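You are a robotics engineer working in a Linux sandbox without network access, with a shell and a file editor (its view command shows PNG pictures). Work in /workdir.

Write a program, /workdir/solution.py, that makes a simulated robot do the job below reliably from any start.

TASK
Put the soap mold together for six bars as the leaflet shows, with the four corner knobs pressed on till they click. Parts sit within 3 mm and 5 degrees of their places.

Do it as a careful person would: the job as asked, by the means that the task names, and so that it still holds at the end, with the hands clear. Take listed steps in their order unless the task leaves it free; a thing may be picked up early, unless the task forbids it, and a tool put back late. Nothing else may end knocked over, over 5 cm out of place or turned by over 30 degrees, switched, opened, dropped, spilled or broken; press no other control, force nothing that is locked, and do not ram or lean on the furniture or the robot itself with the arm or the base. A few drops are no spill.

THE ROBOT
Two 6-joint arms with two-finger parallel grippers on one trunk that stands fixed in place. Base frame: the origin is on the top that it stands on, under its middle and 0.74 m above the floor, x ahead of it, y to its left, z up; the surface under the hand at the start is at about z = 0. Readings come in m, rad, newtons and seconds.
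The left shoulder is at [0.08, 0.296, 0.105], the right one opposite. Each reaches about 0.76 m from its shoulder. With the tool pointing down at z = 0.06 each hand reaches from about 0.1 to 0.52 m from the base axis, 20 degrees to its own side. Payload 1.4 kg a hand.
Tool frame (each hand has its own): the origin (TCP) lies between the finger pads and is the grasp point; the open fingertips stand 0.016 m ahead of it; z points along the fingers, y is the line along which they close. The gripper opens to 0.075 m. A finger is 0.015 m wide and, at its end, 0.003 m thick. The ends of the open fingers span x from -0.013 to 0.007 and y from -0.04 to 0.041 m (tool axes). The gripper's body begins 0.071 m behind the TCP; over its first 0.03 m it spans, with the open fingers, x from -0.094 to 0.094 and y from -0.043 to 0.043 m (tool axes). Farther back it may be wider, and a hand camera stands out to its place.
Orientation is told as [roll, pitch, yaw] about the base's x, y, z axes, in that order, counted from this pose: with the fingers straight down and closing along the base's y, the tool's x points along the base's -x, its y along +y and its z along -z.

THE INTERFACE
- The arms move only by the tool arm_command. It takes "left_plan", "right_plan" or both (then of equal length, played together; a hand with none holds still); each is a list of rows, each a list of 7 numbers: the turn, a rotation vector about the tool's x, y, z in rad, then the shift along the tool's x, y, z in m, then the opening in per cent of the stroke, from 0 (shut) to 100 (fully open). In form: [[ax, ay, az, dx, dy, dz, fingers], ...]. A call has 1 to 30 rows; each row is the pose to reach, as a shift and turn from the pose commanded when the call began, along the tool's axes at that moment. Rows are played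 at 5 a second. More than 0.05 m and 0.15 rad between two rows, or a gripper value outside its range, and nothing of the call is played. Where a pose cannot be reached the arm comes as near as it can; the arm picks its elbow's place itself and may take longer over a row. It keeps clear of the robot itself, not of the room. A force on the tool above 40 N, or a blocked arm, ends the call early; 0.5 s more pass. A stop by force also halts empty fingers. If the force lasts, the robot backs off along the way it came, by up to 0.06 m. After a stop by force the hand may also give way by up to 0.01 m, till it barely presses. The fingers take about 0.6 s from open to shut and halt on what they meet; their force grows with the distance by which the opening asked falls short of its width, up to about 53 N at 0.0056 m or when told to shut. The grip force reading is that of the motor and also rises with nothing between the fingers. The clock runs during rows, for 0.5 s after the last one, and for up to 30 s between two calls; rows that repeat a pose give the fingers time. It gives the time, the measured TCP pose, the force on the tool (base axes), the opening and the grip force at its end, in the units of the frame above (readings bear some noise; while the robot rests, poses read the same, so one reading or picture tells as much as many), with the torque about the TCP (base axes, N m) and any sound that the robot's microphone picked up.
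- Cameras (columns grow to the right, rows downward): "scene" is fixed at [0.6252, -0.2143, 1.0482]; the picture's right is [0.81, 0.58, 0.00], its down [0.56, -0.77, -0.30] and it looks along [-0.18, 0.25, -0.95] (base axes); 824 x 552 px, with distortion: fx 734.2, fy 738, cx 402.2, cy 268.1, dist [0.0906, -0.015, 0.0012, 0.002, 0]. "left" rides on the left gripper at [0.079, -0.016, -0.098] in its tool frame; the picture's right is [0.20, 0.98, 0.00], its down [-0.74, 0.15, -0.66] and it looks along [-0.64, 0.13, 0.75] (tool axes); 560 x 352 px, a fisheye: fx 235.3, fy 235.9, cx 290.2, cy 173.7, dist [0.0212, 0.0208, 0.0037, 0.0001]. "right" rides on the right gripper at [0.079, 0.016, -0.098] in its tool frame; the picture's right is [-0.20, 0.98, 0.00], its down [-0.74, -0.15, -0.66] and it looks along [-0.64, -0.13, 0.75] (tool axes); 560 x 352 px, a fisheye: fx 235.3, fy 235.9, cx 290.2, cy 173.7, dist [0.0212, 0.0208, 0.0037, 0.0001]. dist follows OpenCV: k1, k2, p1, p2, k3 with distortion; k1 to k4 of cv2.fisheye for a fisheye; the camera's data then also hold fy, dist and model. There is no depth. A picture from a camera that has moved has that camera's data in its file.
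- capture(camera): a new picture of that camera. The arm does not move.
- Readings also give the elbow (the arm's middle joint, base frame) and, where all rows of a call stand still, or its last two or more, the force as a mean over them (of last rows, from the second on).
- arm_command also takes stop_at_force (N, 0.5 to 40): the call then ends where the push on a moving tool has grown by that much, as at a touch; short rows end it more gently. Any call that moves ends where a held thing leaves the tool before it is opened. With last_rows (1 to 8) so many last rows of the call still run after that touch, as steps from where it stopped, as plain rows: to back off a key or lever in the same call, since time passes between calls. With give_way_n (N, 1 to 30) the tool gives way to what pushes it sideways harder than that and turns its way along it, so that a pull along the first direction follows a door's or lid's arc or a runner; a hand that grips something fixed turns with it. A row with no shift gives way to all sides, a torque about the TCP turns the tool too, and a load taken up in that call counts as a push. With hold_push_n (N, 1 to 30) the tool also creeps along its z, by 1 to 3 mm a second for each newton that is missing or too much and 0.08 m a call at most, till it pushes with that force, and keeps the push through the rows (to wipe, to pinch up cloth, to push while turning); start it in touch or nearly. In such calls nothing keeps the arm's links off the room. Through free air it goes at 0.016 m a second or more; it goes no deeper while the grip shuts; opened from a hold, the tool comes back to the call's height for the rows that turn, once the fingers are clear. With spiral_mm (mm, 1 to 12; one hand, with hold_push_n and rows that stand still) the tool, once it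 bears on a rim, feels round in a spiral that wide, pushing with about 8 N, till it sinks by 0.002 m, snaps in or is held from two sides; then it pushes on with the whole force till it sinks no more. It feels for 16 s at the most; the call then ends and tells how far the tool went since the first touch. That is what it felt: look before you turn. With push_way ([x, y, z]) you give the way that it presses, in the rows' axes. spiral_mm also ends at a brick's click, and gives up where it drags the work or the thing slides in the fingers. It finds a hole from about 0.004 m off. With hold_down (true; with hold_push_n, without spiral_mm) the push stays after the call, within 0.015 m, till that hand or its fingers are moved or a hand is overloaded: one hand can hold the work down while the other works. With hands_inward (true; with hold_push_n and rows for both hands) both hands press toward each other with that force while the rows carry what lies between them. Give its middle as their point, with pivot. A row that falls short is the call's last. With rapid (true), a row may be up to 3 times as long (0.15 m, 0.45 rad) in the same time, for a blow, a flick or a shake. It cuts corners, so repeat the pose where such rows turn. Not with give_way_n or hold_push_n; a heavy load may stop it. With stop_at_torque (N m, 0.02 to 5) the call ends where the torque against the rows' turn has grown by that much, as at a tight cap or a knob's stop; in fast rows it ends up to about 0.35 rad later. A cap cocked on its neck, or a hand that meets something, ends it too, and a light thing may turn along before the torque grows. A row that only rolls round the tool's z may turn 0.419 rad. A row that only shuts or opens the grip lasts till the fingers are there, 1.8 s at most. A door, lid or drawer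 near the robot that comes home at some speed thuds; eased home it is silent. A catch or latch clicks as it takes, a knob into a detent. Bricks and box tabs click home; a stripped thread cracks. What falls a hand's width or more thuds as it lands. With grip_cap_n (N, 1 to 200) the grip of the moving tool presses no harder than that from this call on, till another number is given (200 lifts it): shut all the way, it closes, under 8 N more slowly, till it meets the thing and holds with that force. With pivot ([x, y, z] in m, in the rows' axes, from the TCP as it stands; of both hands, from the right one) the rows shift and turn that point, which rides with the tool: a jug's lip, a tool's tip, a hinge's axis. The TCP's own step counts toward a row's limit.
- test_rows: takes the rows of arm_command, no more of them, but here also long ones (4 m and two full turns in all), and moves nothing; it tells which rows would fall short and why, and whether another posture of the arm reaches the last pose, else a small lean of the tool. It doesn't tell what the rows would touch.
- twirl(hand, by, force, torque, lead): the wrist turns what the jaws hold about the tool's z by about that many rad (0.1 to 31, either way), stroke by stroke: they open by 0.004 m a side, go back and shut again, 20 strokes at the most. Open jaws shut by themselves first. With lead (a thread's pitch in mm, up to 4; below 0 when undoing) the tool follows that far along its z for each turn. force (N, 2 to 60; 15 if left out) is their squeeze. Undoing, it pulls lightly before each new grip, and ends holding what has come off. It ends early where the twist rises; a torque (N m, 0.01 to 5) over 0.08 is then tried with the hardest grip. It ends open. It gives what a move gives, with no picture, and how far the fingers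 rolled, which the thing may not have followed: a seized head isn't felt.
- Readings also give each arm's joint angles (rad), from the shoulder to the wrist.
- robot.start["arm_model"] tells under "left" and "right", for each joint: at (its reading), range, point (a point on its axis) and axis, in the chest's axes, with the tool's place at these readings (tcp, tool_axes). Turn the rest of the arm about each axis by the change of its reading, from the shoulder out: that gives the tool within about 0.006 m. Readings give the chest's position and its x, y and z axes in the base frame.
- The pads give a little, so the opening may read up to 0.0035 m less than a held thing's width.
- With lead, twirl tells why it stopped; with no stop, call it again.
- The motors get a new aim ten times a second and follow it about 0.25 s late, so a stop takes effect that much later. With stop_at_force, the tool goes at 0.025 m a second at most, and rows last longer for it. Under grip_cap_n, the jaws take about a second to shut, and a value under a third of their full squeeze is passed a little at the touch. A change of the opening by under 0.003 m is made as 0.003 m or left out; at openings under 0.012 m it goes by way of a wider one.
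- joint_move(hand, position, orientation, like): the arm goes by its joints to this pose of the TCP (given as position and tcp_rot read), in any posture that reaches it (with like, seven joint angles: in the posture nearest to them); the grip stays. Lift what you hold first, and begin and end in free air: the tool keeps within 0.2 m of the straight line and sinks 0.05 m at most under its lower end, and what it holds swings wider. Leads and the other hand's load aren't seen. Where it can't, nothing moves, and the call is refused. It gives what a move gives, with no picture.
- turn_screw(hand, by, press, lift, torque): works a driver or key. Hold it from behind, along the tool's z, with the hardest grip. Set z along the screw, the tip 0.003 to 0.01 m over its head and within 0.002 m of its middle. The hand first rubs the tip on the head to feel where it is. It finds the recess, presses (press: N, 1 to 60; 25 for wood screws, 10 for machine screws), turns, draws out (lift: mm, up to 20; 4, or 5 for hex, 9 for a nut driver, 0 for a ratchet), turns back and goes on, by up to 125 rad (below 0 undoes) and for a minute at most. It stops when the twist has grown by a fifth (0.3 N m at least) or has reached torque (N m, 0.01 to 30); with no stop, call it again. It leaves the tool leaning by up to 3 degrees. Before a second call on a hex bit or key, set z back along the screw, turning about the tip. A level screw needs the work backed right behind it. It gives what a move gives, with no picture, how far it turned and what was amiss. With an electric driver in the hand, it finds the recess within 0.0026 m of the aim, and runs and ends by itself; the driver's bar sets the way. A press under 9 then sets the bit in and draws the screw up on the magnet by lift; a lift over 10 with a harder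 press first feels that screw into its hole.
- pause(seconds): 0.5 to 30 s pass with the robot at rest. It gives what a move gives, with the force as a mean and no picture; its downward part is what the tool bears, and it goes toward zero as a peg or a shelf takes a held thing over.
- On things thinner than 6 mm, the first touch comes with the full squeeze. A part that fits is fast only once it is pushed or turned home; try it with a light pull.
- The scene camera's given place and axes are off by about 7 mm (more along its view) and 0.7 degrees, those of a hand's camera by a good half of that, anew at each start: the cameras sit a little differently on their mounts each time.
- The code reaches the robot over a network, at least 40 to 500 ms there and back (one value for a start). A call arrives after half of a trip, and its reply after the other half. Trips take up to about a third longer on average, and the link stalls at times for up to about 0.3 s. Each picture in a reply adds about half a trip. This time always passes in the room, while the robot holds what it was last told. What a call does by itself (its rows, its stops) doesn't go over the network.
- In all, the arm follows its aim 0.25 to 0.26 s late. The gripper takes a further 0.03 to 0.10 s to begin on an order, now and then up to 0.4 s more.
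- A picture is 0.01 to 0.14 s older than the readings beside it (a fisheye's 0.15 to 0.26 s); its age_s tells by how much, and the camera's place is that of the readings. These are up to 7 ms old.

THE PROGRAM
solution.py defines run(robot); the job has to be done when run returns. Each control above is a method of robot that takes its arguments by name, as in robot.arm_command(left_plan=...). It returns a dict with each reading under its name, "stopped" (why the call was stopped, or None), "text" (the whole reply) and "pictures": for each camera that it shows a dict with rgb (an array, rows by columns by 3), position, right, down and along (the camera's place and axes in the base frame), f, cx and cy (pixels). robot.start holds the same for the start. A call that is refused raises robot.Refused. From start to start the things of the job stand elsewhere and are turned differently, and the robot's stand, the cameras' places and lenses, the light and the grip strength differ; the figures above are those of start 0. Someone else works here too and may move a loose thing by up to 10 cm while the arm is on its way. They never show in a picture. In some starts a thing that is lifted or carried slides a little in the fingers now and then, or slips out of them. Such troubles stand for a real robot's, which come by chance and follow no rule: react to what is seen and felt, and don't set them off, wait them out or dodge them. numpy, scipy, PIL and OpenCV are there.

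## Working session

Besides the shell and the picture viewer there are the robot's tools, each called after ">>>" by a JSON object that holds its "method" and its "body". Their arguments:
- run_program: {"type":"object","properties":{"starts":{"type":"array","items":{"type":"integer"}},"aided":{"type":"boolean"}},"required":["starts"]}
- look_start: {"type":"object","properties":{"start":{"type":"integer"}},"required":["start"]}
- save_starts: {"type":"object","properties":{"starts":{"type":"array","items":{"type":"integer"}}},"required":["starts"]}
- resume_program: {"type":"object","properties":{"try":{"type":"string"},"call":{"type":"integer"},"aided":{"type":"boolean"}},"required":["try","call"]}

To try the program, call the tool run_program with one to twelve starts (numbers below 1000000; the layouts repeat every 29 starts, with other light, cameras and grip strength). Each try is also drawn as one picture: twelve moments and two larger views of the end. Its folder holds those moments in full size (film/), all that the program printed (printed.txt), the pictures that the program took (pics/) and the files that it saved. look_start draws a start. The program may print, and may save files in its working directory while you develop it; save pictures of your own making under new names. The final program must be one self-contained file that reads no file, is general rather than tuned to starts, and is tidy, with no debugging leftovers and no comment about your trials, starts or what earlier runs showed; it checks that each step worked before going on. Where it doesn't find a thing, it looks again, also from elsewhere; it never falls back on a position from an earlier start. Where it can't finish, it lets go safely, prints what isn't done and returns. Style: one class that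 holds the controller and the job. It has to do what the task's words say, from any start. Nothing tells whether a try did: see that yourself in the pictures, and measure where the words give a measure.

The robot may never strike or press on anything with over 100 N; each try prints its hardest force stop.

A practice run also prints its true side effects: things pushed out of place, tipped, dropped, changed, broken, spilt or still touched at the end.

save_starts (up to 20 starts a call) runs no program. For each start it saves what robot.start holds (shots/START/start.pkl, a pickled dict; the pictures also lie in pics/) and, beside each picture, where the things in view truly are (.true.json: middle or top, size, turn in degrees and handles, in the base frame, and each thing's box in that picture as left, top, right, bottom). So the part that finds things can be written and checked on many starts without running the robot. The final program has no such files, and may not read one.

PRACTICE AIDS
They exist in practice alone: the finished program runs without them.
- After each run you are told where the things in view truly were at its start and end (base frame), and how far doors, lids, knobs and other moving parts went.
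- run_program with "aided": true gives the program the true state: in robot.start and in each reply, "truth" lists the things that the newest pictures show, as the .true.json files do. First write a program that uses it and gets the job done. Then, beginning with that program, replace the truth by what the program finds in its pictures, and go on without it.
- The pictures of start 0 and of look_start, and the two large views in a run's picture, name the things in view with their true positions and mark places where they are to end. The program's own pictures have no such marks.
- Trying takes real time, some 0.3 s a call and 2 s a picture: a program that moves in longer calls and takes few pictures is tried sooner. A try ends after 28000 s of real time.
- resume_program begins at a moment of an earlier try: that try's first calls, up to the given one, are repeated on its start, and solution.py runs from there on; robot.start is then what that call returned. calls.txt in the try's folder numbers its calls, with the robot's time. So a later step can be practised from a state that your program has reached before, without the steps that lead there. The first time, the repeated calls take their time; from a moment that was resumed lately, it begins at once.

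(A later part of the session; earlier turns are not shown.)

```bash
cd /workdir && ls -la src dev && wc -l src/* && cat src/a_head.py
```

```text
dev:
total 18296
drwxr-xr-x 2 agent agent    4096 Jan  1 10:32 .
drwxr-xr-x 8 agent agent    4096 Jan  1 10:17 ..
-rw-r--r-- 1 agent agent    1124 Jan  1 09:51 cal1.py
-rw-r--r-- 1 agent agent    1936 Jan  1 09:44 ex1.py
-rw-r--r-- 1 agent agent    2399 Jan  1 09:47 ex2.py
-rw-r--r-- 1 agent agent    1396 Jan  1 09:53 ex3.py
-rw-r--r-- 1 agent agent    1328 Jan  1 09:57 ex4.py
-rw-r--r-- 1 agent agent     934 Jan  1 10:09 ex5.py
-rw-r--r-- 1 agent agent    1771 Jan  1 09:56 exlib.py
-rw-r--r-- 1 agent agent    2092 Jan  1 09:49 geo1.py
-rw-r--r-- 1 agent agent    1298 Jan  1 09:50 geo2.py
-rw-r--r-- 1 agent agent    1714 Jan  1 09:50 geo3.py
-rw-r--r-- 1 agent agent    3159 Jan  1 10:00 geo4.py
-rw-r--r-- 1 agent agent    1537 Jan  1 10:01 geo5.py
-rw-r--r-- 1 agent agent    2402 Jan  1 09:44 kin.py
-rw-r--r-- 1 agent agent 1241023 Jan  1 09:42 leaf.png
-rw-r--r-- 1 agent agent     964 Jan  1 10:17 lib.py
-rw-r--r-- 1 agent agent  506392 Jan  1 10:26 m.png
-rw-r--r-- 1 agent agent 2513556 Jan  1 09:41 m0.png
-rw-r--r-- 1 agent agent 2659065 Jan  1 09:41 m12.png
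-rw-r--r-- 1 agent agent 2711870 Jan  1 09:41 m16.png
-rw-r--r-- 1 agent agent 3130598 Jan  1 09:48 m2.png
-rw-r--r-- 1 agent agent 2643457 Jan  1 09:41 m4.png
-rw-r--r-- 1 agent agent 2695305 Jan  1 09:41 m8.png
-rw-r--r-- 1 agent agent  259909 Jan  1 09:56 med_left.png
-rw-r--r-- 1 agent agent  227276 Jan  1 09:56 med_right.png
-rw-r--r-- 1 agent agent    1301 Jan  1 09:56 mont.py
-rw-r--r-- 1 agent agent    1529 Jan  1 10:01 plposes.pkl
-rw-r--r-- 1 agent agent    3575 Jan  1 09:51 poses.pkl
-rw-r--r-- 1 agent agent    1022 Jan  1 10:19 t1.py
-rw-r--r-- 1 agent agent     441 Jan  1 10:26 t2.py
-rw-r--r-- 1 agent agent     627 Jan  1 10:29 t3.py
-rw-r--r-- 1 agent agent    1372 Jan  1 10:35 t4.py
-rw-r--r-- 1 agent agent   18967 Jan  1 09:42 truth_table.txt
-rw-r--r-- 1 agent agent    5850 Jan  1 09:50 vis0.py

src:
total 84
drwxr-xr-x 2 agent agent  4096 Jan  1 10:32 .
drwxr-xr-x 8 agent agent  4096 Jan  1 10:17 ..
-rw-r--r-- 1 agent agent 21365 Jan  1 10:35 a_head.py
-rw-r--r-- 1 agent agent 16490 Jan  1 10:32 b_see.py
-rw-r--r-- 1 agent agent 11051 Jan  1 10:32 c_move.py
-rw-r--r-- 1 agent agent 14081 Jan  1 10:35 d_job.py
-rw-r--r-- 1 agent agent    49 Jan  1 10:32 e_tail.py
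  449 src/a_head.py
  303 src/b_see.py
  206 src/c_move.py
  247 src/d_job.py
    4 src/e_tail.py
 1209 total
"""Puts the six-bar soap mold together: long walls, short walls, long divider, cross dividers, corner knobs.

Everything the cameras see is matched edge by edge against a model of the parts. One Kalman filter holds the poses
of the things together with the errors of the arms and cameras, so each look also calibrates the arm that took it.
"""
from itertools import product
from types import SimpleNamespace as Data

import cv2
import numpy as np
from numpy.linalg import inv, norm
from scipy.spatial.transform import Rotation

MM, DEG = 1e-3, np.pi / 180
X, Y, Z = 0, 1, 2
EYE = np.eye(4)
SIGNS = (-1, 1)


# ---------------------------------------------------------------- poses (all of these also take stacks of poses)

def shift(x=0., y=0., z=0.):
    place = np.stack(np.broadcast_arrays(x, y, z), -1)
    pose = np.tile(EYE, place.shape[:-1] + (1, 1))
    pose[..., :3, 3] = place
    return pose


def spin(axis, angle):
    pose = np.tile(EYE, np.shape(angle) + (1, 1))
    i, j = (axis + 1) % 3, (axis + 2) % 3
    pose[..., i, i] = pose[..., j, j] = np.cos(angle)
    pose[..., j, i] = np.sin(angle)
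    pose[..., i, j] = -pose[..., j, i]
    return pose


def planar(x, y, yaw, z=0.):
    return shift(x, y, z) @ spin(Z, yaw)


def from_vector(vector):
    """The pose that a rotation vector followed by a position stands for."""
    pose = shift(*np.moveaxis(vector[..., 3:], -1, 0))
    pose[..., :3, :3] = Rotation.from_rotvec(vector[..., :3]).as_matrix()
    return pose


def to_vector(pose):
    return np.concatenate([Rotation.from_matrix(pose[..., :3, :3]).as_rotvec(), pose[..., :3, 3]], -1)


def carry(pose, points):
    return points @ pose[..., :3, :3].swapaxes(-1, -2) + pose[..., None, :3, 3]


def yaw_of(pose):
    return np.arctan2(pose[..., 1, 0], pose[..., 0, 0])


def wrap(angle, period=2 * np.pi):
    return (angle + period / 2) % period - period / 2


def between(start, end, share):
    """Poses on the straight way from start to end."""
    return start @ from_vector(np.multiply.outer(share, to_vector(inv(start) @ end)))


def spread(turn, move):
    """Standard deviations of a pose, from degrees about and millimetres along its axes."""
    return np.r_[np.broadcast_to(turn, 3) * DEG, np.broadcast_to(move, 3) * MM]


# ---------------------------------------------------------------- the arms

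SIDE = {'left': 1, 'right': -1}
DOWN = np.diag([-1., 1., -1., 1.])
AXES = [Z, Y, Y, Y, X, Z]
LINKS = [shift(0.02), shift(z=0.264), shift(-0.06, 0, 0.245), shift(z=0.074), shift(z=0.0353), shift(0.044, 0, 0.131)]
LOWEST = np.array([-2.58, -1.535, 0.3, -1.535, -1.535, -2.059])
HIGHEST = np.array([2.58, 2.059, 3.054, 1.535, 1.535, 2.059])


def root_of(hand):
    return np.array([0.06, 0.3 * SIDE[hand], 0.105])


def pointing(yaw, tilt):
    """The tool turned to a heading and tipped that far forward from straight down."""
    return spin(Z, yaw) @ spin(Y, -np.asarray(tilt)) @ DOWN


def arm_frames(hand, joints):
    """The frames of the six joints and of the tool."""
    pose, frames = shift(*root_of(hand)), []
    for index, (axis, link) in enumerate(zip(AXES, LINKS)):
        frames.append(pose @ spin(axis, joints[..., index]))
        pose = frames[-1] @ link
    return np.stack(frames + [pose], -3)


def joints_for(hand, pose):
    """Elbow-up joint angles for a tool pose; out of reach, those of the stretched arm."""
    wrist = pose[..., :3, 3] - 0.1663 * pose[..., :3, Z] - 0.044 * pose[..., :3, X] - root_of(hand)
    heading = np.arctan2(wrist[..., Y], wrist[..., X])
    turn = spin(Z, -heading) @ pose
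    pitch = np.arctan2(turn[..., 0, 2], turn[..., 2, 2]) % (2 * np.pi)
    out = np.hypot(wrist[..., X], wrist[..., Y]) - 0.02 - 0.074 * np.sin(pitch)
    up = wrist[..., Z] - 0.074 * np.cos(pitch)
    upper, fore = 0.264, np.hypot(0.245, 0.06)
    bend = np.arccos(np.clip((out ** 2 + up ** 2 - upper ** 2 - fore ** 2) / (2 * upper * fore), -1, 1))
    shoulder = np.arctan2(out, up) - np.arctan2(fore * np.sin(bend), upper + fore * np.cos(bend))
    elbow = bend + np.arctan2(0.06, 0.245)
    return np.stack([heading, shoulder, elbow, pitch - shoulder - elbow, -np.arcsin(np.clip(turn[..., 1, 2], -1, 1)),
                     np.arctan2(turn[..., 1, 0], turn[..., 1, 1])], -1)


def slack(joints):
    """How far the tightest joint is from its limit; the elbow counts half, as it straightens fast."""
    return np.minimum((joints - LOWEST) * [1, 1, 0.5, 1, 1, 1], HIGHEST - joints).min(-1)


def gripper_boxes(gap):
    """The fingers, slice by slice, and the gripper's body, in the tool frame."""
    slices = ((16, 6, -6, 3), (6, -6, -16, 6), (-6, -18, -26, 11), (-18, -30, -36, 17), (-30, -44, -48, 24),
              (-44, -60, -54, 25))
    fingers = [(far, 8, side * gap / MM / 2, side * (gap / MM / 2 + thick), back, front)
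               for front, back, far, thick in slices for side in SIGNS]
    return as_boxes(fingers + [(-94, 7, -45, 45, -100, -60)])


def arm_balls(hand, joints, gap):
    """Balls that cover an arm: their middles and radii, the fingers' first."""
    fingers = [(x, side * (gap / MM / 2 + y), z, radius) for side in SIGNS for x, y, z, radius in
               ((2, 1, 12, 4), (-4, 2, 2, 5), (3, 2, 2, 5), (-12, 4, -10, 7), (1, 4, -10, 7), (-22, 7, -24, 10),
                (-2, 7, -24, 10), (-34, 12, -44, 15), (-8, 12, -44, 15))]
    body = [(x, y, -84, 28) for x in (-72, -20) for y in (-24, 24)]
    camera = [(81, -16 * SIDE[hand], -101, 22), (45, -10 * SIDE[hand], -105, 14), (-44, 0, -128, 40)]
    links = {6: fingers + body + camera, 4: [(0, 0, 0, 42)], 3: [(0, 0, 0, 42)],
             2: [(0, 0, 0, 50), (-55, 0, 60, 42), (-60, 0, 120, 36), (-60, 0, 180, 36)],
             1: [(0, 0, 130, 42), (0, 0, 195, 42)]}
    frames = arm_frames(hand, joints)
    middles = [carry(frames[..., link, :, :], np.array(balls)[:, :3] * MM) for link, balls in links.items()]
    return np.concatenate(middles, -2), np.array([ball[3] for balls in links.values() for ball in balls]) * MM


# ---------------------------------------------------------------- shapes (dimensions in millimetres)

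def as_boxes(rows):
    """Rows of (x, x, y, y, z, z) as pairs of lowest and highest corners in metres."""
    return np.sort(np.array(rows, float).reshape(-1, 3, 2), 2).swapaxes(1, 2) * MM


def along_lines(lines, step=MM):
    """Points along line segments, with the step from each to the next."""
    points, steps = [], []
    for start, end in lines:
        count = max(1, round(norm(end - start) / step))
        points.append(start + np.outer((np.arange(count) + 0.5) / count, end - start))
        steps.append(np.tile((end - start) / count, (count, 1)))
    return np.concatenate(points), np.concatenate(steps)


def solid(rows, plain=()):
    """A union of boxes with points on its edges. The plain boxes only hide and obstruct."""
    boxes, unit, lines = as_boxes(rows), np.eye(3, dtype=bool), []
    for (low, high), axis in product(boxes, range(3)):
        for pick in product((False, True), repeat=2):
            start = np.where(np.insert(pick, axis, False), high, low)
            lines.append((start, np.where(unit[axis], high, start)))
    points, steps = along_lines(lines)
    across = np.roll(steps > 0, 1, 1), np.roll(steps > 0, 2, 1)
    filled = 0
    for a, b in product(SIGNS, SIGNS):
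        probe = (points + 0.1 * MM * (a * across[0] + b * across[1]))[:, None]
        filled = filled + ((probe > boxes[:, 0]) & (probe < boxes[:, 1])).all(2).any(1)
    edge = filled % 2 == 1
    return Data(points=points[edge], steps=steps[edge], boxes=as_boxes(list(rows) + list(plain)), kind='solid')


def wireframe(lines, rows=()):
    points, steps = along_lines(np.array(lines, float).reshape(-1, 2, 3) * MM)
    return Data(points=points, steps=steps, boxes=as_boxes(rows), kind='wire')


def plate(thickness, *bands):
    """An upright plate along x, standing on z = 0, from bands (x, x, z, z) that are mirrored about its middle."""
    shape = solid([(side * x0, side * x1, -thickness / 2, thickness / 2, z0, z1)
                   for x0, x1, z0, z1 in bands for side in SIGNS])
    shape.thickness, shape.half = thickness * MM, shape.boxes[..., X].max()
    return shape


def base_shape():
    rows, pins = [(-110, 110, -76, 76, 3, 22)], []
    post = [(-6, 10, -6, 10)] + [fin for s in SIGNS for fin in ((-14, -6, 3.9 * s, 7.1 * s), (3.9 * s, 7.1 * s, -14, -6))]
    for a, b in product(SIGNS, SIGNS):
        rows += [(a * (90 + x0), a * (90 + x1), b * (56 + y0), b * (56 + y1), 22, 72.5) for x0, x1, y0, y1 in post]
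        pins.append((a * 87, a * 93, b * 53, b * 59, 72.5, 83))
    return solid(rows, pins)


def leaflet_shape():
    """The leaflet's easel: the outline of its printed face, and steps that enclose it."""
    corners = [(-210, -90, 3), (210, -90, 3), (210, 55, 262), (-210, 55, 262)]
    steps = [(-210, 210, -97 + 147 * z / 265, 97, z, z + 26.5) for z in np.arange(10) * 26.5]
    return wireframe([corners[i - 1] + corners[i] for i in range(4)], steps)


def finger_shape(hand):
    """The outline of the open fingers as their own camera sees it."""
    lines = np.array([(-0.3, 37, 15.4, -51.3, 39.2, -48.8), (7.6, 40.8, 9, 7.3, 45.4, -15.2),
                      (7.8, 45.4, -15.4, 7.7, 61.5, -53.9), (-1.9, -34.5, 11.6, -42.1, -36.4, -34.4),
                      (8.8, -37.8, 7.9, 8.1, -42.2, -12.6), (8.8, -41, -12.6, 8.6, -55.4, -46.6),
                      (7.4, -57.9, -47, 7.8, -57.9, -67.1), (6.5, -14.1, -63.7, 5.7, -2.7, -63.5),
                      (-0.9, 0.6, -70.2, -0.9, 28.7, -70.2), (9.7, 36.7, 9.1, 9.6, 39.3, 9.5),
                      (9.3, -37.6, 9.7, 8.9, -34.5, 10.3)])
    return wireframe(lines * np.tile([1, -SIDE[hand], 1], 2))


FLOOR, POST_TOP, PIN_TOP, BOARD_TOP = 22 * MM, 72.5 * MM, 83 * MM, 10 * MM
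KNOB_RADIUS, KNOB_HALF = 14.5 * MM, 8.5 * MM
POSTS = np.array([(a * 90 * MM, b * 56 * MM, POST_TOP) for a, b in product(SIGNS, SIGNS)])
KNOB = Data(boxes=as_boxes([(-13.5, 13.5, -7, 7, -8.5, 8.5), (-7, 7, -13.5, 13.5, -8.5, 8.5),
                            (-11, 11, -11, 11, -8.5, 8.5)]), kind='knob')
PLATES = {
    'long wall': plate(6, (0, 83, 0, 35.7), (0, 26.35, 35.7, 50), (31.65, 83, 35.7, 50)),
    'short wall': plate(6, (0, 49, 0, 35.7), (2.65, 49, 35.7, 50)),
    'long divider': plate(4, (0, 86.3, 0, 24.6), (0, 26.4, 24.6, 50), (31.6, 86.3, 24.6, 50), (86.3, 93, 36.3, 50)),
    'cross divider': plate(4, (2.65, 52.15, 0, 25.8), (0, 52.15, 25.8, 50), (52.15, 59, 36.3, 50), (0, 16.8, 50, 70))}
STANDS = {
    'long board': [(kind, planar(0, y * MM, 0, BOARD_TOP)) for kind, y in
                   (('long wall', -65), ('long wall', 5), ('long divider', 75))],
    'short board': [(kind, planar(x * MM, 45 * MM, 90 * DEG, BOARD_TOP)) for kind, x in
                    (('short wall', -72), ('short wall', -20), ('cross divider', 32), ('cross divider', 84))]}
SEATS = {
    'long wall': [planar(0, side * 56 * MM, 0, FLOOR) for side in SIGNS],
    'short wall': [planar(side * 90 * MM, 0, 90 * DEG, FLOOR) for side in SIGNS],
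    'long divider': [planar(0, 0, 0, FLOOR)],
    'cross divider': [planar(side * 29 * MM, 0, 90 * DEG, FLOOR) for side in SIGNS]}


def board_shape(name):
    """A parts board with the clips that its plates stand in."""
    rows = [(-115, 115, -120, 120, 0, 10)]
    for (kind, stand), a, b in product(STANDS[name], SIGNS, SIGNS):
        half = PLATES[kind].thickness / MM / 2
        clip = np.array([(a * 27.4, b * (half + 1.4), 0), (a * 42.6, b * (half + 7.2), 14)])
        rows.append((carry(stand, clip * MM) / MM).T.round(3).ravel())
    return solid(rows)


def knob_outline(eye):
    """Points on the silhouette of a knob that is seen from the eye, with their steps."""
    angles = np.linspace(0, 2 * np.pi, 90, endpoint=False)
    outward = np.c_[np.cos(angles), np.sin(angles), 0 * angles]
    facing = outward @ eye > KNOB_RADIUS
    points, steps = [], []
    for side in SIGNS:
        rim = outward[facing != (side * eye[Z] > KNOB_HALF)]
        points.append(KNOB_RADIUS * rim + [0, 0, side * KNOB_HALF])
        steps.append(np.cross([0, 0, MM], rim))
    for flank in KNOB_RADIUS * outward[facing != np.roll(facing, 1)]:
        more = along_lines([(flank - [0, 0, KNOB_HALF], flank + [0, 0, KNOB_HALF])])
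        points.append(more[0])
        steps.append(more[1])
    return np.concatenate(points), np.concatenate(steps)


def hidden(points, eye, boxes, skin=0.2 * MM):
    """Which of the points the boxes hide from the eye."""
    def crossed(ends, boxes):
        ray = (eye - ends)[:, None] + 1e-12
        a, b = (boxes[:, 0] + skin - ends[:, None]) / ray, (boxes[:, 1] - skin - ends[:, None]) / ray
        enter, leave = np.minimum(a, b).max(2), np.maximum(a, b).min(2)
        return ((enter < leave) & (leave > 0) & (enter < 1)).any(1)

    suspect = crossed(points, np.array([[boxes[:, 0].min(0), boxes[:, 1].max(0)]]))
    suspect[suspect] = crossed(points[suspect], boxes)
    return suspect


def distance_to(boxes, points):
    """Signed distance from each point to the nearest box."""
    beyond = np.maximum(boxes[:, 0] - points[..., None, :], points[..., None, :] - boxes[:, 1])
    return (norm(np.maximum(beyond, 0), axis=-1) + np.minimum(beyond.max(-1), 0)).min(-1)


# ---------------------------------------------------------------- pictures

def camera_pose(shot):
    pose = shift(*shot['position'])
    pose[:3, :3] = Rotation.from_matrix(np.c_[shot['right'], shot['down'], shot['along']]).as_matrix()
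    return pose


def develop(camera, shot):
    """A picture with its lens data and a smoothed copy in which dark and bright edges weigh more alike."""
    rgb = np.asarray(shot['rgb'], np.float32)
    return Data(camera=camera, lens=shot, rgb=rgb, size=np.array(rgb.shape[1::-1]), gaps=None,
                smooth=cv2.GaussianBlur(rgb, (0, 0), 0.7))


def project(picture, points):
    """Pixels of points that are given in the camera's frame."""
    lens = picture.lens
    k = lens['dist']
    x, y, z = np.moveaxis(points, -1, 0)
    if lens['model'] == 'fisheye':
        radius = np.hypot(x, y) + 1e-9
        angle = np.arctan2(radius, z)
        square = np.minimum(angle * angle, 2.5)
        scale = angle * (1 + square * (k[0] + square * (k[1] + square * (k[2] + square * k[3])))) / radius
        u, v = x * scale, y * scale
    else:
        x, y = x / np.maximum(z, 1e-3), y / np.maximum(z, 1e-3)
        square = np.minimum(x * x + y * y, 1.5)
        scale = 1 + square * (k[0] + square * (k[1] + square * k[4]))
        u = x * scale + 2 * k[2] * x * y + k[3] * (square + 2 * x * x)
        v = y * scale + k[2] * (square + 2 * y * y) + 2 * k[3] * x * y
    return np.stack([lens['f'] * u + lens['cx'], lens['fy'] * v + lens['cy']], -1)


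def in_view(picture, pixels):
    inside = ((pixels > 2) & (pixels < picture.size - 3)).all(-1)
    if picture.lens['model'] == 'fisheye':
        inside &= norm(pixels - [picture.lens['cx'], picture.lens['cy']], axis=-1) < 1.15 * picture.lens['f']
    return inside


def sample(image, pixels, how=cv2.INTER_LINEAR):
    return cv2.remap(image, pixels.astype(np.float32), None, how, borderMode=cv2.BORDER_REPLICATE)


def nearest_edges(picture, pixels, normals, reach):
    """For each pixel, how far along its normal the best edge lies, and how clear that edge is (0 to 1)."""
    offsets = np.arange(-reach - 1, reach + 1.01, 0.5)
    line = pixels[:, None] + offsets[:, None] * normals[:, None]
    tangent = normals[:, None, ::-1] * [1, -1]
    profile = sum(sample(picture.smooth, line + side * tangent, cv2.INTER_CUBIC) for side in (-1, 0, 1)) / 3
    slope = np.sqrt(((profile[:, 2:] - profile[:, :-2]) ** 2).mean(2))
    before, peak, after, offsets = slope[:, :-2], slope[:, 1:-1], slope[:, 2:], offsets[2:-2]
    merit = np.where((peak > before) & (peak >= after), np.sqrt(peak), 0) * np.exp(-(offsets / reach) ** 2 / 0.72)
    best = np.arange(len(pixels)), merit.argmax(1)
    fine = 0.25 * (before - after)[best] / np.minimum((before - 2 * peak + after)[best], -1e-6)
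    clear = np.clip((peak[best] - 1) / 5, 0, 1) * (merit[best] > 0)
    return offsets[best[1]] + np.clip(fine, -0.5, 0.5), clear


def edge_gaps(picture):
    """For eight directions of the normal, each pixel's distance to the next edge of about that direction."""
    if picture.gaps is None:
        image = cv2.GaussianBlur(picture.smooth, (0, 0), 0.8)
        dx, dy = cv2.Sobel(image, -1, 1, 0), cv2.Sobel(image, -1, 0, 1)
        edges = cv2.Canny(dx.astype(np.int16), dy.astype(np.int16), 14, 32, L2gradient=True) > 0
        angle = np.arctan2(2 * (dx * dy).sum(2), (dx * dx - dy * dy).sum(2)) / 2
        picture.gaps = np.stack([
            cv2.distanceTransform(np.uint8(~edges | (abs(wrap(angle - k * np.pi / 8, np.pi)) > 0.36)), cv2.DIST_L2, 3)
            for k in range(8)])
    return picture.gaps


def edge_odds(picture, blur):
    """How much nearer than usual each pixel is to an edge of each direction."""
    near = np.exp(-0.5 * (np.minimum(edge_gaps(picture), 50) / blur) ** 2)
    return near - 0.7 * np.stack([cv2.blur(layer, (41, 41)) for layer in near])


def colour_cues(rgb, table):
    """Per pixel, how much it looks like the boards' wood, the walls' green, white plastic, print, and black."""
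    red, green, blue = np.moveaxis(np.float32(rgb / table), -1, 0) + 0.05
    grey = np.minimum(green, 1.15 * blue)
    paper = cv2.morphologyEx(grey, cv2.MORPH_CLOSE, np.ones((9, 9)))
    return {'wood': np.clip(np.minimum(red - blue, 4 * (red - green) + 0.2) / red / 0.4, 0, 1),
            'green': np.clip((green - np.maximum(red, blue)) / green / 0.12, 0, 1),
            'white': np.clip(np.log(np.minimum(red, grey)), -0.1, 0.5),
            'print': np.clip((paper - grey) / paper / 0.15 - 0.3, 0, 1) * np.clip((paper - 0.95) / 0.15, 0, 1),
            'black': np.clip(1.5 - np.maximum(red, np.maximum(green, blue)) / 0.5, 0, 1)}


def rim_pattern(cue, height, half_x, half_y, width=0.015):
    """Patches (cue, height, x, y, half sizes, weight) that favour a rectangle which has the cue and ends there."""
    return [patch for side, out in product(SIGNS, SIGNS) for patch in (
        (cue, height, side * (half_x + out * width / 2), 0, width / 2, half_y, -out / 4),
        (cue, height, 0, side * (half_y + out * width / 2), half_x, width / 2, -out / 4))]


def board_pattern(name):
    walls = [(stand[:2, 3], abs(stand[:2, X]) * PLATES[kind].half + 0.006) for kind, stand in STANDS[name]
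             if 'wall' in kind]
    return rim_pattern('wood', BOARD_TOP, 0.115, 0.12) + [('green', 0.045, *at, *half, 0.3) for at, half in walls]


PATTERNS = {
    'base': rim_pattern('white', FLOOR, 0.11, 0.076) + [('print', FLOOR, 0, 0, 0.12, 0.09, -0.5)],
    'long board': board_pattern('long board'),
    'short board': board_pattern('short board'),
    'leaflet': [('white', 0, 0, -0.09 - out * 0.01, 0.21, 0.01, -out) for out in SIGNS]
    + [('print', 0, 0, -0.135, 0.21, 0.04, -3)]
    + [patch for z in (0.03, 0.06, 0.09, 0.15, 0.2) for patch in (
        ('print', z, 0, 0.555 * z - 0.097, 0.2, 0.016, 1), ('print', z, -0.24, 0.555 * z - 0.097, 0.025, 0.016, -0.2),
        ('print', z, 0.24, 0.555 * z - 0.097, 0.025, 0.016, -0.2))]}
SHAPES = {'base': base_shape(), 'long board': board_shape('long board'), 'short board': board_shape('short board'),
          'leaflet': leaflet_shape()}
PLAY, TOOL_PLAY = np.full(6, 0.3 * DEG), spread(0.1, 0.8)
IN_CLIPS = spread((1.5, 0.1, 0.5), (1.5, 0.6, 0.1))
IN_HAND, CREEP = spread((0.3, 0.6, 0.3), (0.6, 0.3, 0.6)), spread((0, 0, 0.1), (0.2, 0.2, 0))
GOOD_FIT = 0.45

# ---------------------------------------------------------------- grips

TILTS = np.arange(25, 56, 5) * DEG
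GRIP_AT = {'long wall': -0.048, 'short wall': -0.016, 'long divider': -0.05, 'cross divider': -0.03}
HALF_TURNS = spin(Z, np.array([0, np.pi]))
HOVER = 0.075
COMFORT = 0.2
PRESS_TILTS = np.array([10, 14, 18, 22]) * DEG


def plate_grips(kind):
    """Tool poses in a plate's frame, by end and tilt. From there the hand camera sees along the plate."""
    return HALF_TURNS[:, None] @ shift(GRIP_AT[kind], 0, 0.042) @ pointing(0, TILTS)


def facing(hand, places, tilt):
    """Tool poses at some places, heading away from the hand's shoulder."""
    away = places - root_of(hand)
    return shift(*np.moveaxis(places, -1, 0)) @ pointing(np.arctan2(away[..., Y], away[..., X]), tilt)


def rim_of(name):
    """Points round the foot of the base or of a board."""
    low, high = SHAPES[name].boxes[0]
    corners = np.array([(low[X], low[Y]), (high[X], low[Y]), (high[X], high[Y]), (low[X], high[Y])])
    corners = np.c_[corners, np.full(4, 0.008)]
    return np.r_[corners, along_lines(zip(corners, np.roll(corners, 1, 0)), 0.025)[0]]


def towed(base, post, moves, steps=8):
    """Where the base slides, step by step, while a post is moved straight: by (x, y, sense of the grip's twist)."""
    grip, yaw, poses = carry(base, post[None])[:, :2], np.full(len(moves), yaw_of(base)), []
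    step = moves[:, :2] / steps
    for _ in range(steps):
        lever = spin(Z, yaw)[:, :2, :2] @ post[:2]
        trail = (lever[:, X] * step[:, Y] - lever[:, Y] * step[:, X]) / (0.13 ** 2 + post[:2] @ post[:2])
        yaw, grip = yaw + trail + 1.2 * moves[:, 2] * norm(step, axis=1), grip + step
        poses.append(planar(*grip.T, yaw) @ shift(-post[X], -post[Y]))
    return np.stack(poses, 1)
```

```bash
cd /workdir && cat src/b_see.py
```

```text
# ---------------------------------------------------------------- the robot and its job

OPEN = 0.075
CELL = 0.005
FLAT = (0.05, 0.05)


class MoldAssembler:
    """Sees, moves and does the job. Frames are named: the hands, their cameras and the things."""

    def __init__(self, robot):
        self.robot, self.reading = robot, robot.start
        self.random = np.random.default_rng(0)
        self.state, self.cov, self.frames = np.zeros(0), np.zeros((0, 0)), {}
        self.joints, self.offsets, self.plays, self.seen_from = {}, {}, {}, {}
        self.command, self.opening, self.trim, self.homes, self.adrift = {}, {}, {}, {}, set()
        self.seated = []
        shots = robot.start['pictures']
        self.add('scene', None, camera_pose(shots['scene']), spread(0.6, (6, 6, 12)))
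        for hand in SIDE:
            self.joints[hand] = self.seen_from[hand] = joints_for(hand, self.read_pose(hand))
            self.offsets[hand], self.plays[hand] = self.allot(np.full(6, 2.2 * DEG)), self.allot(PLAY)
            self.add(hand, None, EYE, TOOL_PLAY)
            self.add(hand + ' camera', hand, inv(self.read_pose(hand)) @ camera_pose(shots[hand]),
                     spread(0.4, (2.5, 2.5, 4)))

    # ------------------------------------------------------------ what is known

    def allot(self, sigmas):
        """Adds unknowns to the filter and returns where they are."""
        start = len(self.state)
        self.state = np.r_[self.state, 0 * sigmas]
        self.cov = np.pad(self.cov, (0, len(sigmas)))
        self.cov[start:, start:] = np.diag(sigmas ** 2)
        return slice(start, len(self.state))

    def add(self, name, parent, pose, sigmas, shape=None):
        """Puts a frame at a pose in its parent, forgetting where it was."""
        if name not in self.frames:
            self.frames[name] = Data(slot=self.allot(sigmas), shape=shape)
        frame = self.frames[name]
        frame.parent, frame.rest, frame.shape = parent, pose, shape or frame.shape
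        self.state[frame.slot] = self.cov[frame.slot] = self.cov[:, frame.slot] = 0
        self.doubt(name, sigmas)

    def doubt(self, name, sigmas):
        slot = self.frames[name].slot
        self.cov[slot, slot] += np.diag(sigmas ** 2)

    def fade(self, slot, sigmas, keep):
        """Lets an error that comes and goes be forgotten in part."""
        self.state[slot] *= keep
        self.cov[slot] *= keep
        self.cov[:, slot] *= keep
        self.cov[slot, slot] += np.diag(sigmas ** 2) * (1 - keep ** 2)

    def bias(self, hand):
        return self.state[self.offsets[hand]] + self.state[self.plays[hand]]

    def pose(self, name, within=None):
        return self.locate(name)[0] if within is None else inv(self.locate(within)[0]) @ self.locate(name)[0]

    def locate(self, name):
        """A frame's true pose, and the twist about the origin that each unknown gives it."""
        if name is None:
            return EYE, np.zeros((6, len(self.state)))
        frame = self.frames[name]
        pose, twists = self.locate(frame.parent)
        if name in SIDE:
            links = arm_frames(name, self.joints[name] + self.bias(name))
            pose, axes = links[6], links[range(6), :3, AXES]
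            twists[:, self.offsets[name]] = twists[:, self.plays[name]] = np.c_[axes, np.cross(links[:6, :3, 3], axes)].T
        pose = pose @ frame.rest @ from_vector(self.state[frame.slot])
        own = twists[:, frame.slot]
        own[:3, :3] = own[3:, 3:] = pose[:3, :3]
        own[3:, :3] = np.cross(pose[:3, 3], pose[:3, :3].T).T
        return pose, twists

    def things(self):
        return [name for name, frame in self.frames.items() if frame.shape and len(frame.shape.boxes)]

    def on(self, parent):
        return [name for name in self.things() if self.frames[name].parent == parent]

    def read_pose(self, hand):
        pose = shift(*self.reading[hand + '_position'])
        pose[:3, :3] = Rotation.from_euler('xyz', self.reading[hand + '_tcp_rot']).as_matrix()
        return pose @ DOWN

    def gap(self, hand):
        return self.reading[hand + '_finger_gap']

    # ------------------------------------------------------------ matching pictures

    def snap(self, camera):
        if camera in SIDE:
            keep = np.exp(-0.03 - norm(self.joints[camera] - self.seen_from[camera]) / 0.5)
            self.fade(self.plays[camera], PLAY, keep)
            self.fade(self.frames[camera].slot, TOOL_PLAY, keep)
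            self.seen_from[camera] = self.joints[camera]
        shot = self.robot.capture(camera=camera)['pictures'][camera]
        return develop(camera + ' camera' if camera in SIDE else camera, shot)

    def concealed(self, camera, points, owner=None):
        """Which points the things or the arms hide from a camera."""
        eye = self.pose(camera)[None, :3, 3]
        gone = np.zeros(len(points), bool)
        covers = [(name, self.frames[name].shape.boxes, 0.2 * MM) for name in self.things()
                  if name != owner or self.frames[name].shape.kind == 'solid']
        for hand in SIDE:
            if self.frames[camera].parent == hand:
                covers.append((hand, gripper_boxes(self.gap(hand) + 2 * MM), -1.5 * MM))
                continue
            middles, radii = arm_balls(hand, self.joints[hand] + self.bias(hand), self.gap(hand))
            rays, ends = points - eye, middles - eye
            share = np.clip(rays @ ends.T / (rays ** 2).sum(1)[:, None], 0, 1)
            gone |= (norm(share[..., None] * rays[:, None] - ends, axis=2) < radii + 8 * MM).any(1)
        for name, boxes, skin in covers:
            back = inv(self.pose(name))
            gone[~gone] = hidden(carry(back, points[~gone]), carry(back, eye)[0], boxes, skin)
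        return gone

    def outline(self, picture, name):
        """Edge points of a thing that should show in the picture, some pixels apart, with their steps."""
        shape, view = self.frames[name].shape, self.pose(name, picture.camera)
        points, steps = knob_outline(inv(view)[:3, 3]) if shape is KNOB else (shape.points, shape.steps)
        pixels = project(picture, carry(view, points))
        pitch = norm(project(picture, carry(view, points + steps)) - pixels, axis=1)
        keep = in_view(picture, pixels) & (np.arange(len(points)) * 0.618034 % 1 < pitch / (1.5 if shape is KNOB else 4))
        if len(shape.boxes):
            keep[keep] = ~self.concealed(picture.camera, carry(self.pose(name), points[keep]), name)
        return points[keep], steps[keep]

    def imaged(self, picture, name, points, steps):
        """Where edge points fall in the picture, their normals there, and how the unknowns move them in space."""
        (pose, twists), (camera, camera_twists) = self.locate(name), self.locate(picture.camera)
        view = inv(camera) @ pose
        seen = carry(view, points)
        pixels = project(picture, seen)
        normals = (project(picture, carry(view, points + 0.1 * steps)) - pixels)[:, ::-1] * [-1, 1]
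        twists = twists - camera_twists
        turns = camera[:3, :3].T @ twists[:3]
        moves = camera[:3, :3].T @ (twists[3:] + np.cross(twists[:3].T, camera[:3, 3]).T)
        return Data(seen=seen, pixels=pixels, normals=normals / (norm(normals, axis=1)[:, None] + 1e-12),
                    twists=np.r_[turns, moves])

    def guesses(self, picture, names):
        """States that lay the outlines near edges, evolved from all that the present doubt allows."""
        values, vectors = np.linalg.eigh(self.cov)
        root = vectors * np.sqrt(np.maximum(values, 0))
        seen, normals, motion = [], [], []
        for name in names:
            points, steps = self.outline(picture, name)
            some = self.random.permutation(len(points))[:max(60, 360 // len(names))]
            edge = self.imaged(picture, name, points[some], steps[some])
            twists = (edge.twists @ root).T
            seen.append(edge.seen)
            normals.append(edge.normals)
            motion.append(np.cross(twists[:, None, :3], edge.seen) + twists[:, None, 3:])
        seen, normals, motion = np.concatenate(seen), np.concatenate(normals), np.concatenate(motion, 1)
        if len(seen) < 20:
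            return []
        swing = (motion / norm(seen, axis=1)[:, None]).reshape(len(root), -1) * picture.lens['f'] / np.sqrt(len(seen))
        basis, sizes, _ = np.linalg.svd(swing, full_matrices=False)
        if sizes[0] < 1.5:
            return []
        basis, sizes = basis[:, sizes > 0.5], sizes[sizes > 0.5]
        motion = np.float32(basis.T @ motion.reshape(len(root), -1))
        sector = np.int32(np.round(np.arctan2(normals[:, 1], normals[:, 0]) * 8 / np.pi)) % 8
        crowd = 1.3 * self.random.standard_normal((1500, len(sizes)))
        for blur in np.geomspace(np.clip(sizes[0] / 2.5, 1.5, 9), 1.5, 3):
            odds = edge_odds(picture, blur)
            for _ in range(4):
                pixels = project(picture, np.float32(seen) + (np.float32(crowd) @ motion).reshape(len(crowd), -1, 3))
                column, row = np.moveaxis(np.int32(np.clip(pixels + 0.5, 0, picture.size - 1)), -1, 0)
                merit = 120 * (odds[sector, row, column] * in_view(picture, pixels)).mean(1) - (crowd ** 2).sum(1) / 2
                best = crowd[np.argsort(-merit)[:90]]
                a, b, c = best[self.random.integers(len(best), size=(3, 400))]
                crowd = np.r_[best, a + 0.5 * (b - c)]
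        distinct = []
        for one in best:
            if all(norm((one - other) * sizes) > 3 for other in distinct):
                distinct.append(one)
        return [self.state + root @ basis @ one for one in distinct[:3]]

    def refine(self, picture, names, start):
        """Pulls the outlines onto the picture's edges from a state. Leaves the filter as it was."""
        prior, self.state = self.state, start
        unit = np.eye(len(prior))
        for turn, reach in enumerate((4, 3, 3, 2, 2, 2)):
            if turn in (0, 3):
                outlines = {name: self.outline(picture, name) for name in names}
            fit = Data(information={}, quality={}, counts={}, score=0)
            pull = 0 * prior
            for name, (points, steps) in outlines.items():
                fit.counts[name], fit.quality[name] = len(points), 0
                if len(points) < 8:
                    continue
                edge = self.imaged(picture, name, points, steps)
                miss, clear = nearest_edges(picture, edge.pixels, edge.normals, reach)
                slopes = np.stack([((project(picture, edge.seen + step) - edge.pixels) * edge.normals).sum(1) / 1e-5
                                   for step in 1e-5 * np.eye(3)], 1)
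                slopes = np.c_[np.cross(edge.seen, slopes), slopes]
                weighted = slopes.T * clear / (1 + (miss / (0.35 * reach)) ** 2) / (0.5 * reach) ** 2
                fit.information[name] = edge.twists.T @ (weighted @ slopes) @ edge.twists
                pull += edge.twists.T @ (weighted @ miss)
                hits = np.sqrt(clear) * np.exp(-miss ** 2 / 1.6)
                fit.quality[name] = hits.mean()
                fit.score += 0.5 * (hits - 0.35).sum()
            information = sum(fit.information.values(), 0 * unit)
            gain = np.linalg.solve(information @ self.cov + unit, pull + information @ (self.state - prior))
            self.state = prior + self.cov @ gain
        fit.state, self.state = self.state, prior
        fit.score -= gain @ self.cov @ gain / 2
        return fit

    def match(self, picture, names):
        starts = [self.state] + self.guesses(picture, names)
        return max((self.refine(picture, names, start) for start in starts), key=lambda fit: fit.score)

    def learn(self, picture, names, fit=None):
        """Matches things in a picture, learns from those that fit and returns their names."""
        fit = fit or self.match(picture, names)
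        good = [name for name in names if fit.quality[name] > GOOD_FIT]
        if good and any(name not in good for name in fit.information):
            fit = self.refine(picture, good, fit.state)
        if good:
            information = sum(fit.information.values(), 0 * self.cov)
            cov = np.linalg.solve(self.cov @ information + np.eye(len(self.state)), self.cov)
            self.state, self.cov = fit.state, (cov + cov.T) / 2
        return good

    # ------------------------------------------------------------ searching the table

    def overhead(self, picture, cell=CELL):
        """Returns the table's grid and a function that lays a colour cue, as seen at some height, onto it."""
        grid = np.stack(np.meshgrid(np.arange(-0.1, 1.1, cell), np.arange(-0.5, 0.8, cell), indexing='ij'), -1)
        view = inv(self.pose(picture.camera))

        def lay(image, height):
            pixels = project(picture, carry(view, np.dstack([grid, np.full(grid.shape[:2], height)])))
            return sample(image, pixels), in_view(picture, pixels)

        colours, seen = lay(picture.smooth, 0)
        colours = colours[seen & (abs(grid - [0.45, 0]) < [0.35, 0.3]).all(2)]
        tint = colours[:, 0] / (colours[:, 2] + 1)
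        cues = colour_cues(picture.smooth, np.median(colours[tint < np.percentile(tint, 60)], 0))
        return grid, lambda cue, height: np.multiply(*lay(np.float32(cues[cue]), height))

    def candidates(self, picture, name, near=None):
        """The likeliest poses of a flat-standing thing, by its colours."""
        grid, lay = self.overhead(picture)
        layers = {key: lay(*key) for key in {patch[:2] for patch in PATTERNS[name]}}
        span = np.arange(-50, 51) * CELL
        best, best_yaw = np.full(grid.shape[:2], -9.), np.zeros(grid.shape[:2])
        for yaw in np.arange(0, 180 if name == 'base' else 360, 5) * DEG:
            u, v = np.add.outer(span * np.cos(yaw), span * np.sin(yaw)), np.add.outer(-span * np.sin(yaw), span * np.cos(yaw))
            kernels = dict.fromkeys(layers, 0)
            for cue, height, x, y, half_x, half_y, weight in PATTERNS[name]:
                patch = (abs(u - x) < half_x) & (abs(v - y) < half_y)
                kernels[cue, height] += weight * patch / patch.sum()
            votes = sum(cv2.filter2D(layers[key], -1, np.float32(kernels[key]), borderType=cv2.BORDER_CONSTANT)
                        for key in layers)
            if name == 'leaflet':
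                towards = self.pose(picture.camera)[:2, 3] - grid
                votes[towards @ [np.sin(yaw), -np.cos(yaw)] < 0.5 * norm(towards, axis=2)] = -9
            best, best_yaw = np.maximum(best, votes), np.where(votes > best, yaw, best_yaw)
        if near is not None:
            best[norm(grid - near, axis=2) > 0.2] = -9
        poses = []
        for _ in range(6 if name == 'leaflet' else 3):
            cell = np.unravel_index(best.argmax(), best.shape)
            poses.append(planar(*grid[cell], best_yaw[cell]))
            best[norm(grid - grid[cell], axis=2) < 0.03] = -9
        return poses

    def find(self, picture, name):
        """Searches the scene picture for the base, a board or the leaflet. Tells whether it is there."""
        before = self.pose(name) if name in self.frames else None
        poses = self.candidates(picture, name, None if before is None else before[:2, 3])
        loose = spread(FLAT + (4,), (30, 25, 0.2) if name == 'leaflet' else (6, 6, 0.2))
        if before is None:
            self.add(name, None, EYE, loose, SHAPES[name])
            for index, (kind, stand) in enumerate(STANDS.get(name, ())):
                self.add(f'{kind} {index}', name, stand, IN_CLIPS, PLATES[kind])
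        elif name != 'leaflet':
            period = np.pi if name == 'base' else np.pi / 2
            poses = [planar(*pose[:2, 3], yaw_of(before) + wrap(yaw_of(pose) - yaw_of(before), period))
                     for pose in poses]
        if before is None and name in STANDS:
            poses = [pose @ spin(Z, turn) for pose in poses for turn in (0, np.pi)]
        names, trials = self.family(name), []
        for pose in poses + ([] if before is None else [before]):
            self.add(name, None, pose, loose)
            trials.append((self.match(picture, names).score, pose))
        self.add(name, None, max(trials, key=lambda trial: trial[0])[1], loose)
        if name in self.learn(picture, names):
            return True
        if before is not None:
            self.add(name, None, before, loose)
        return False
```

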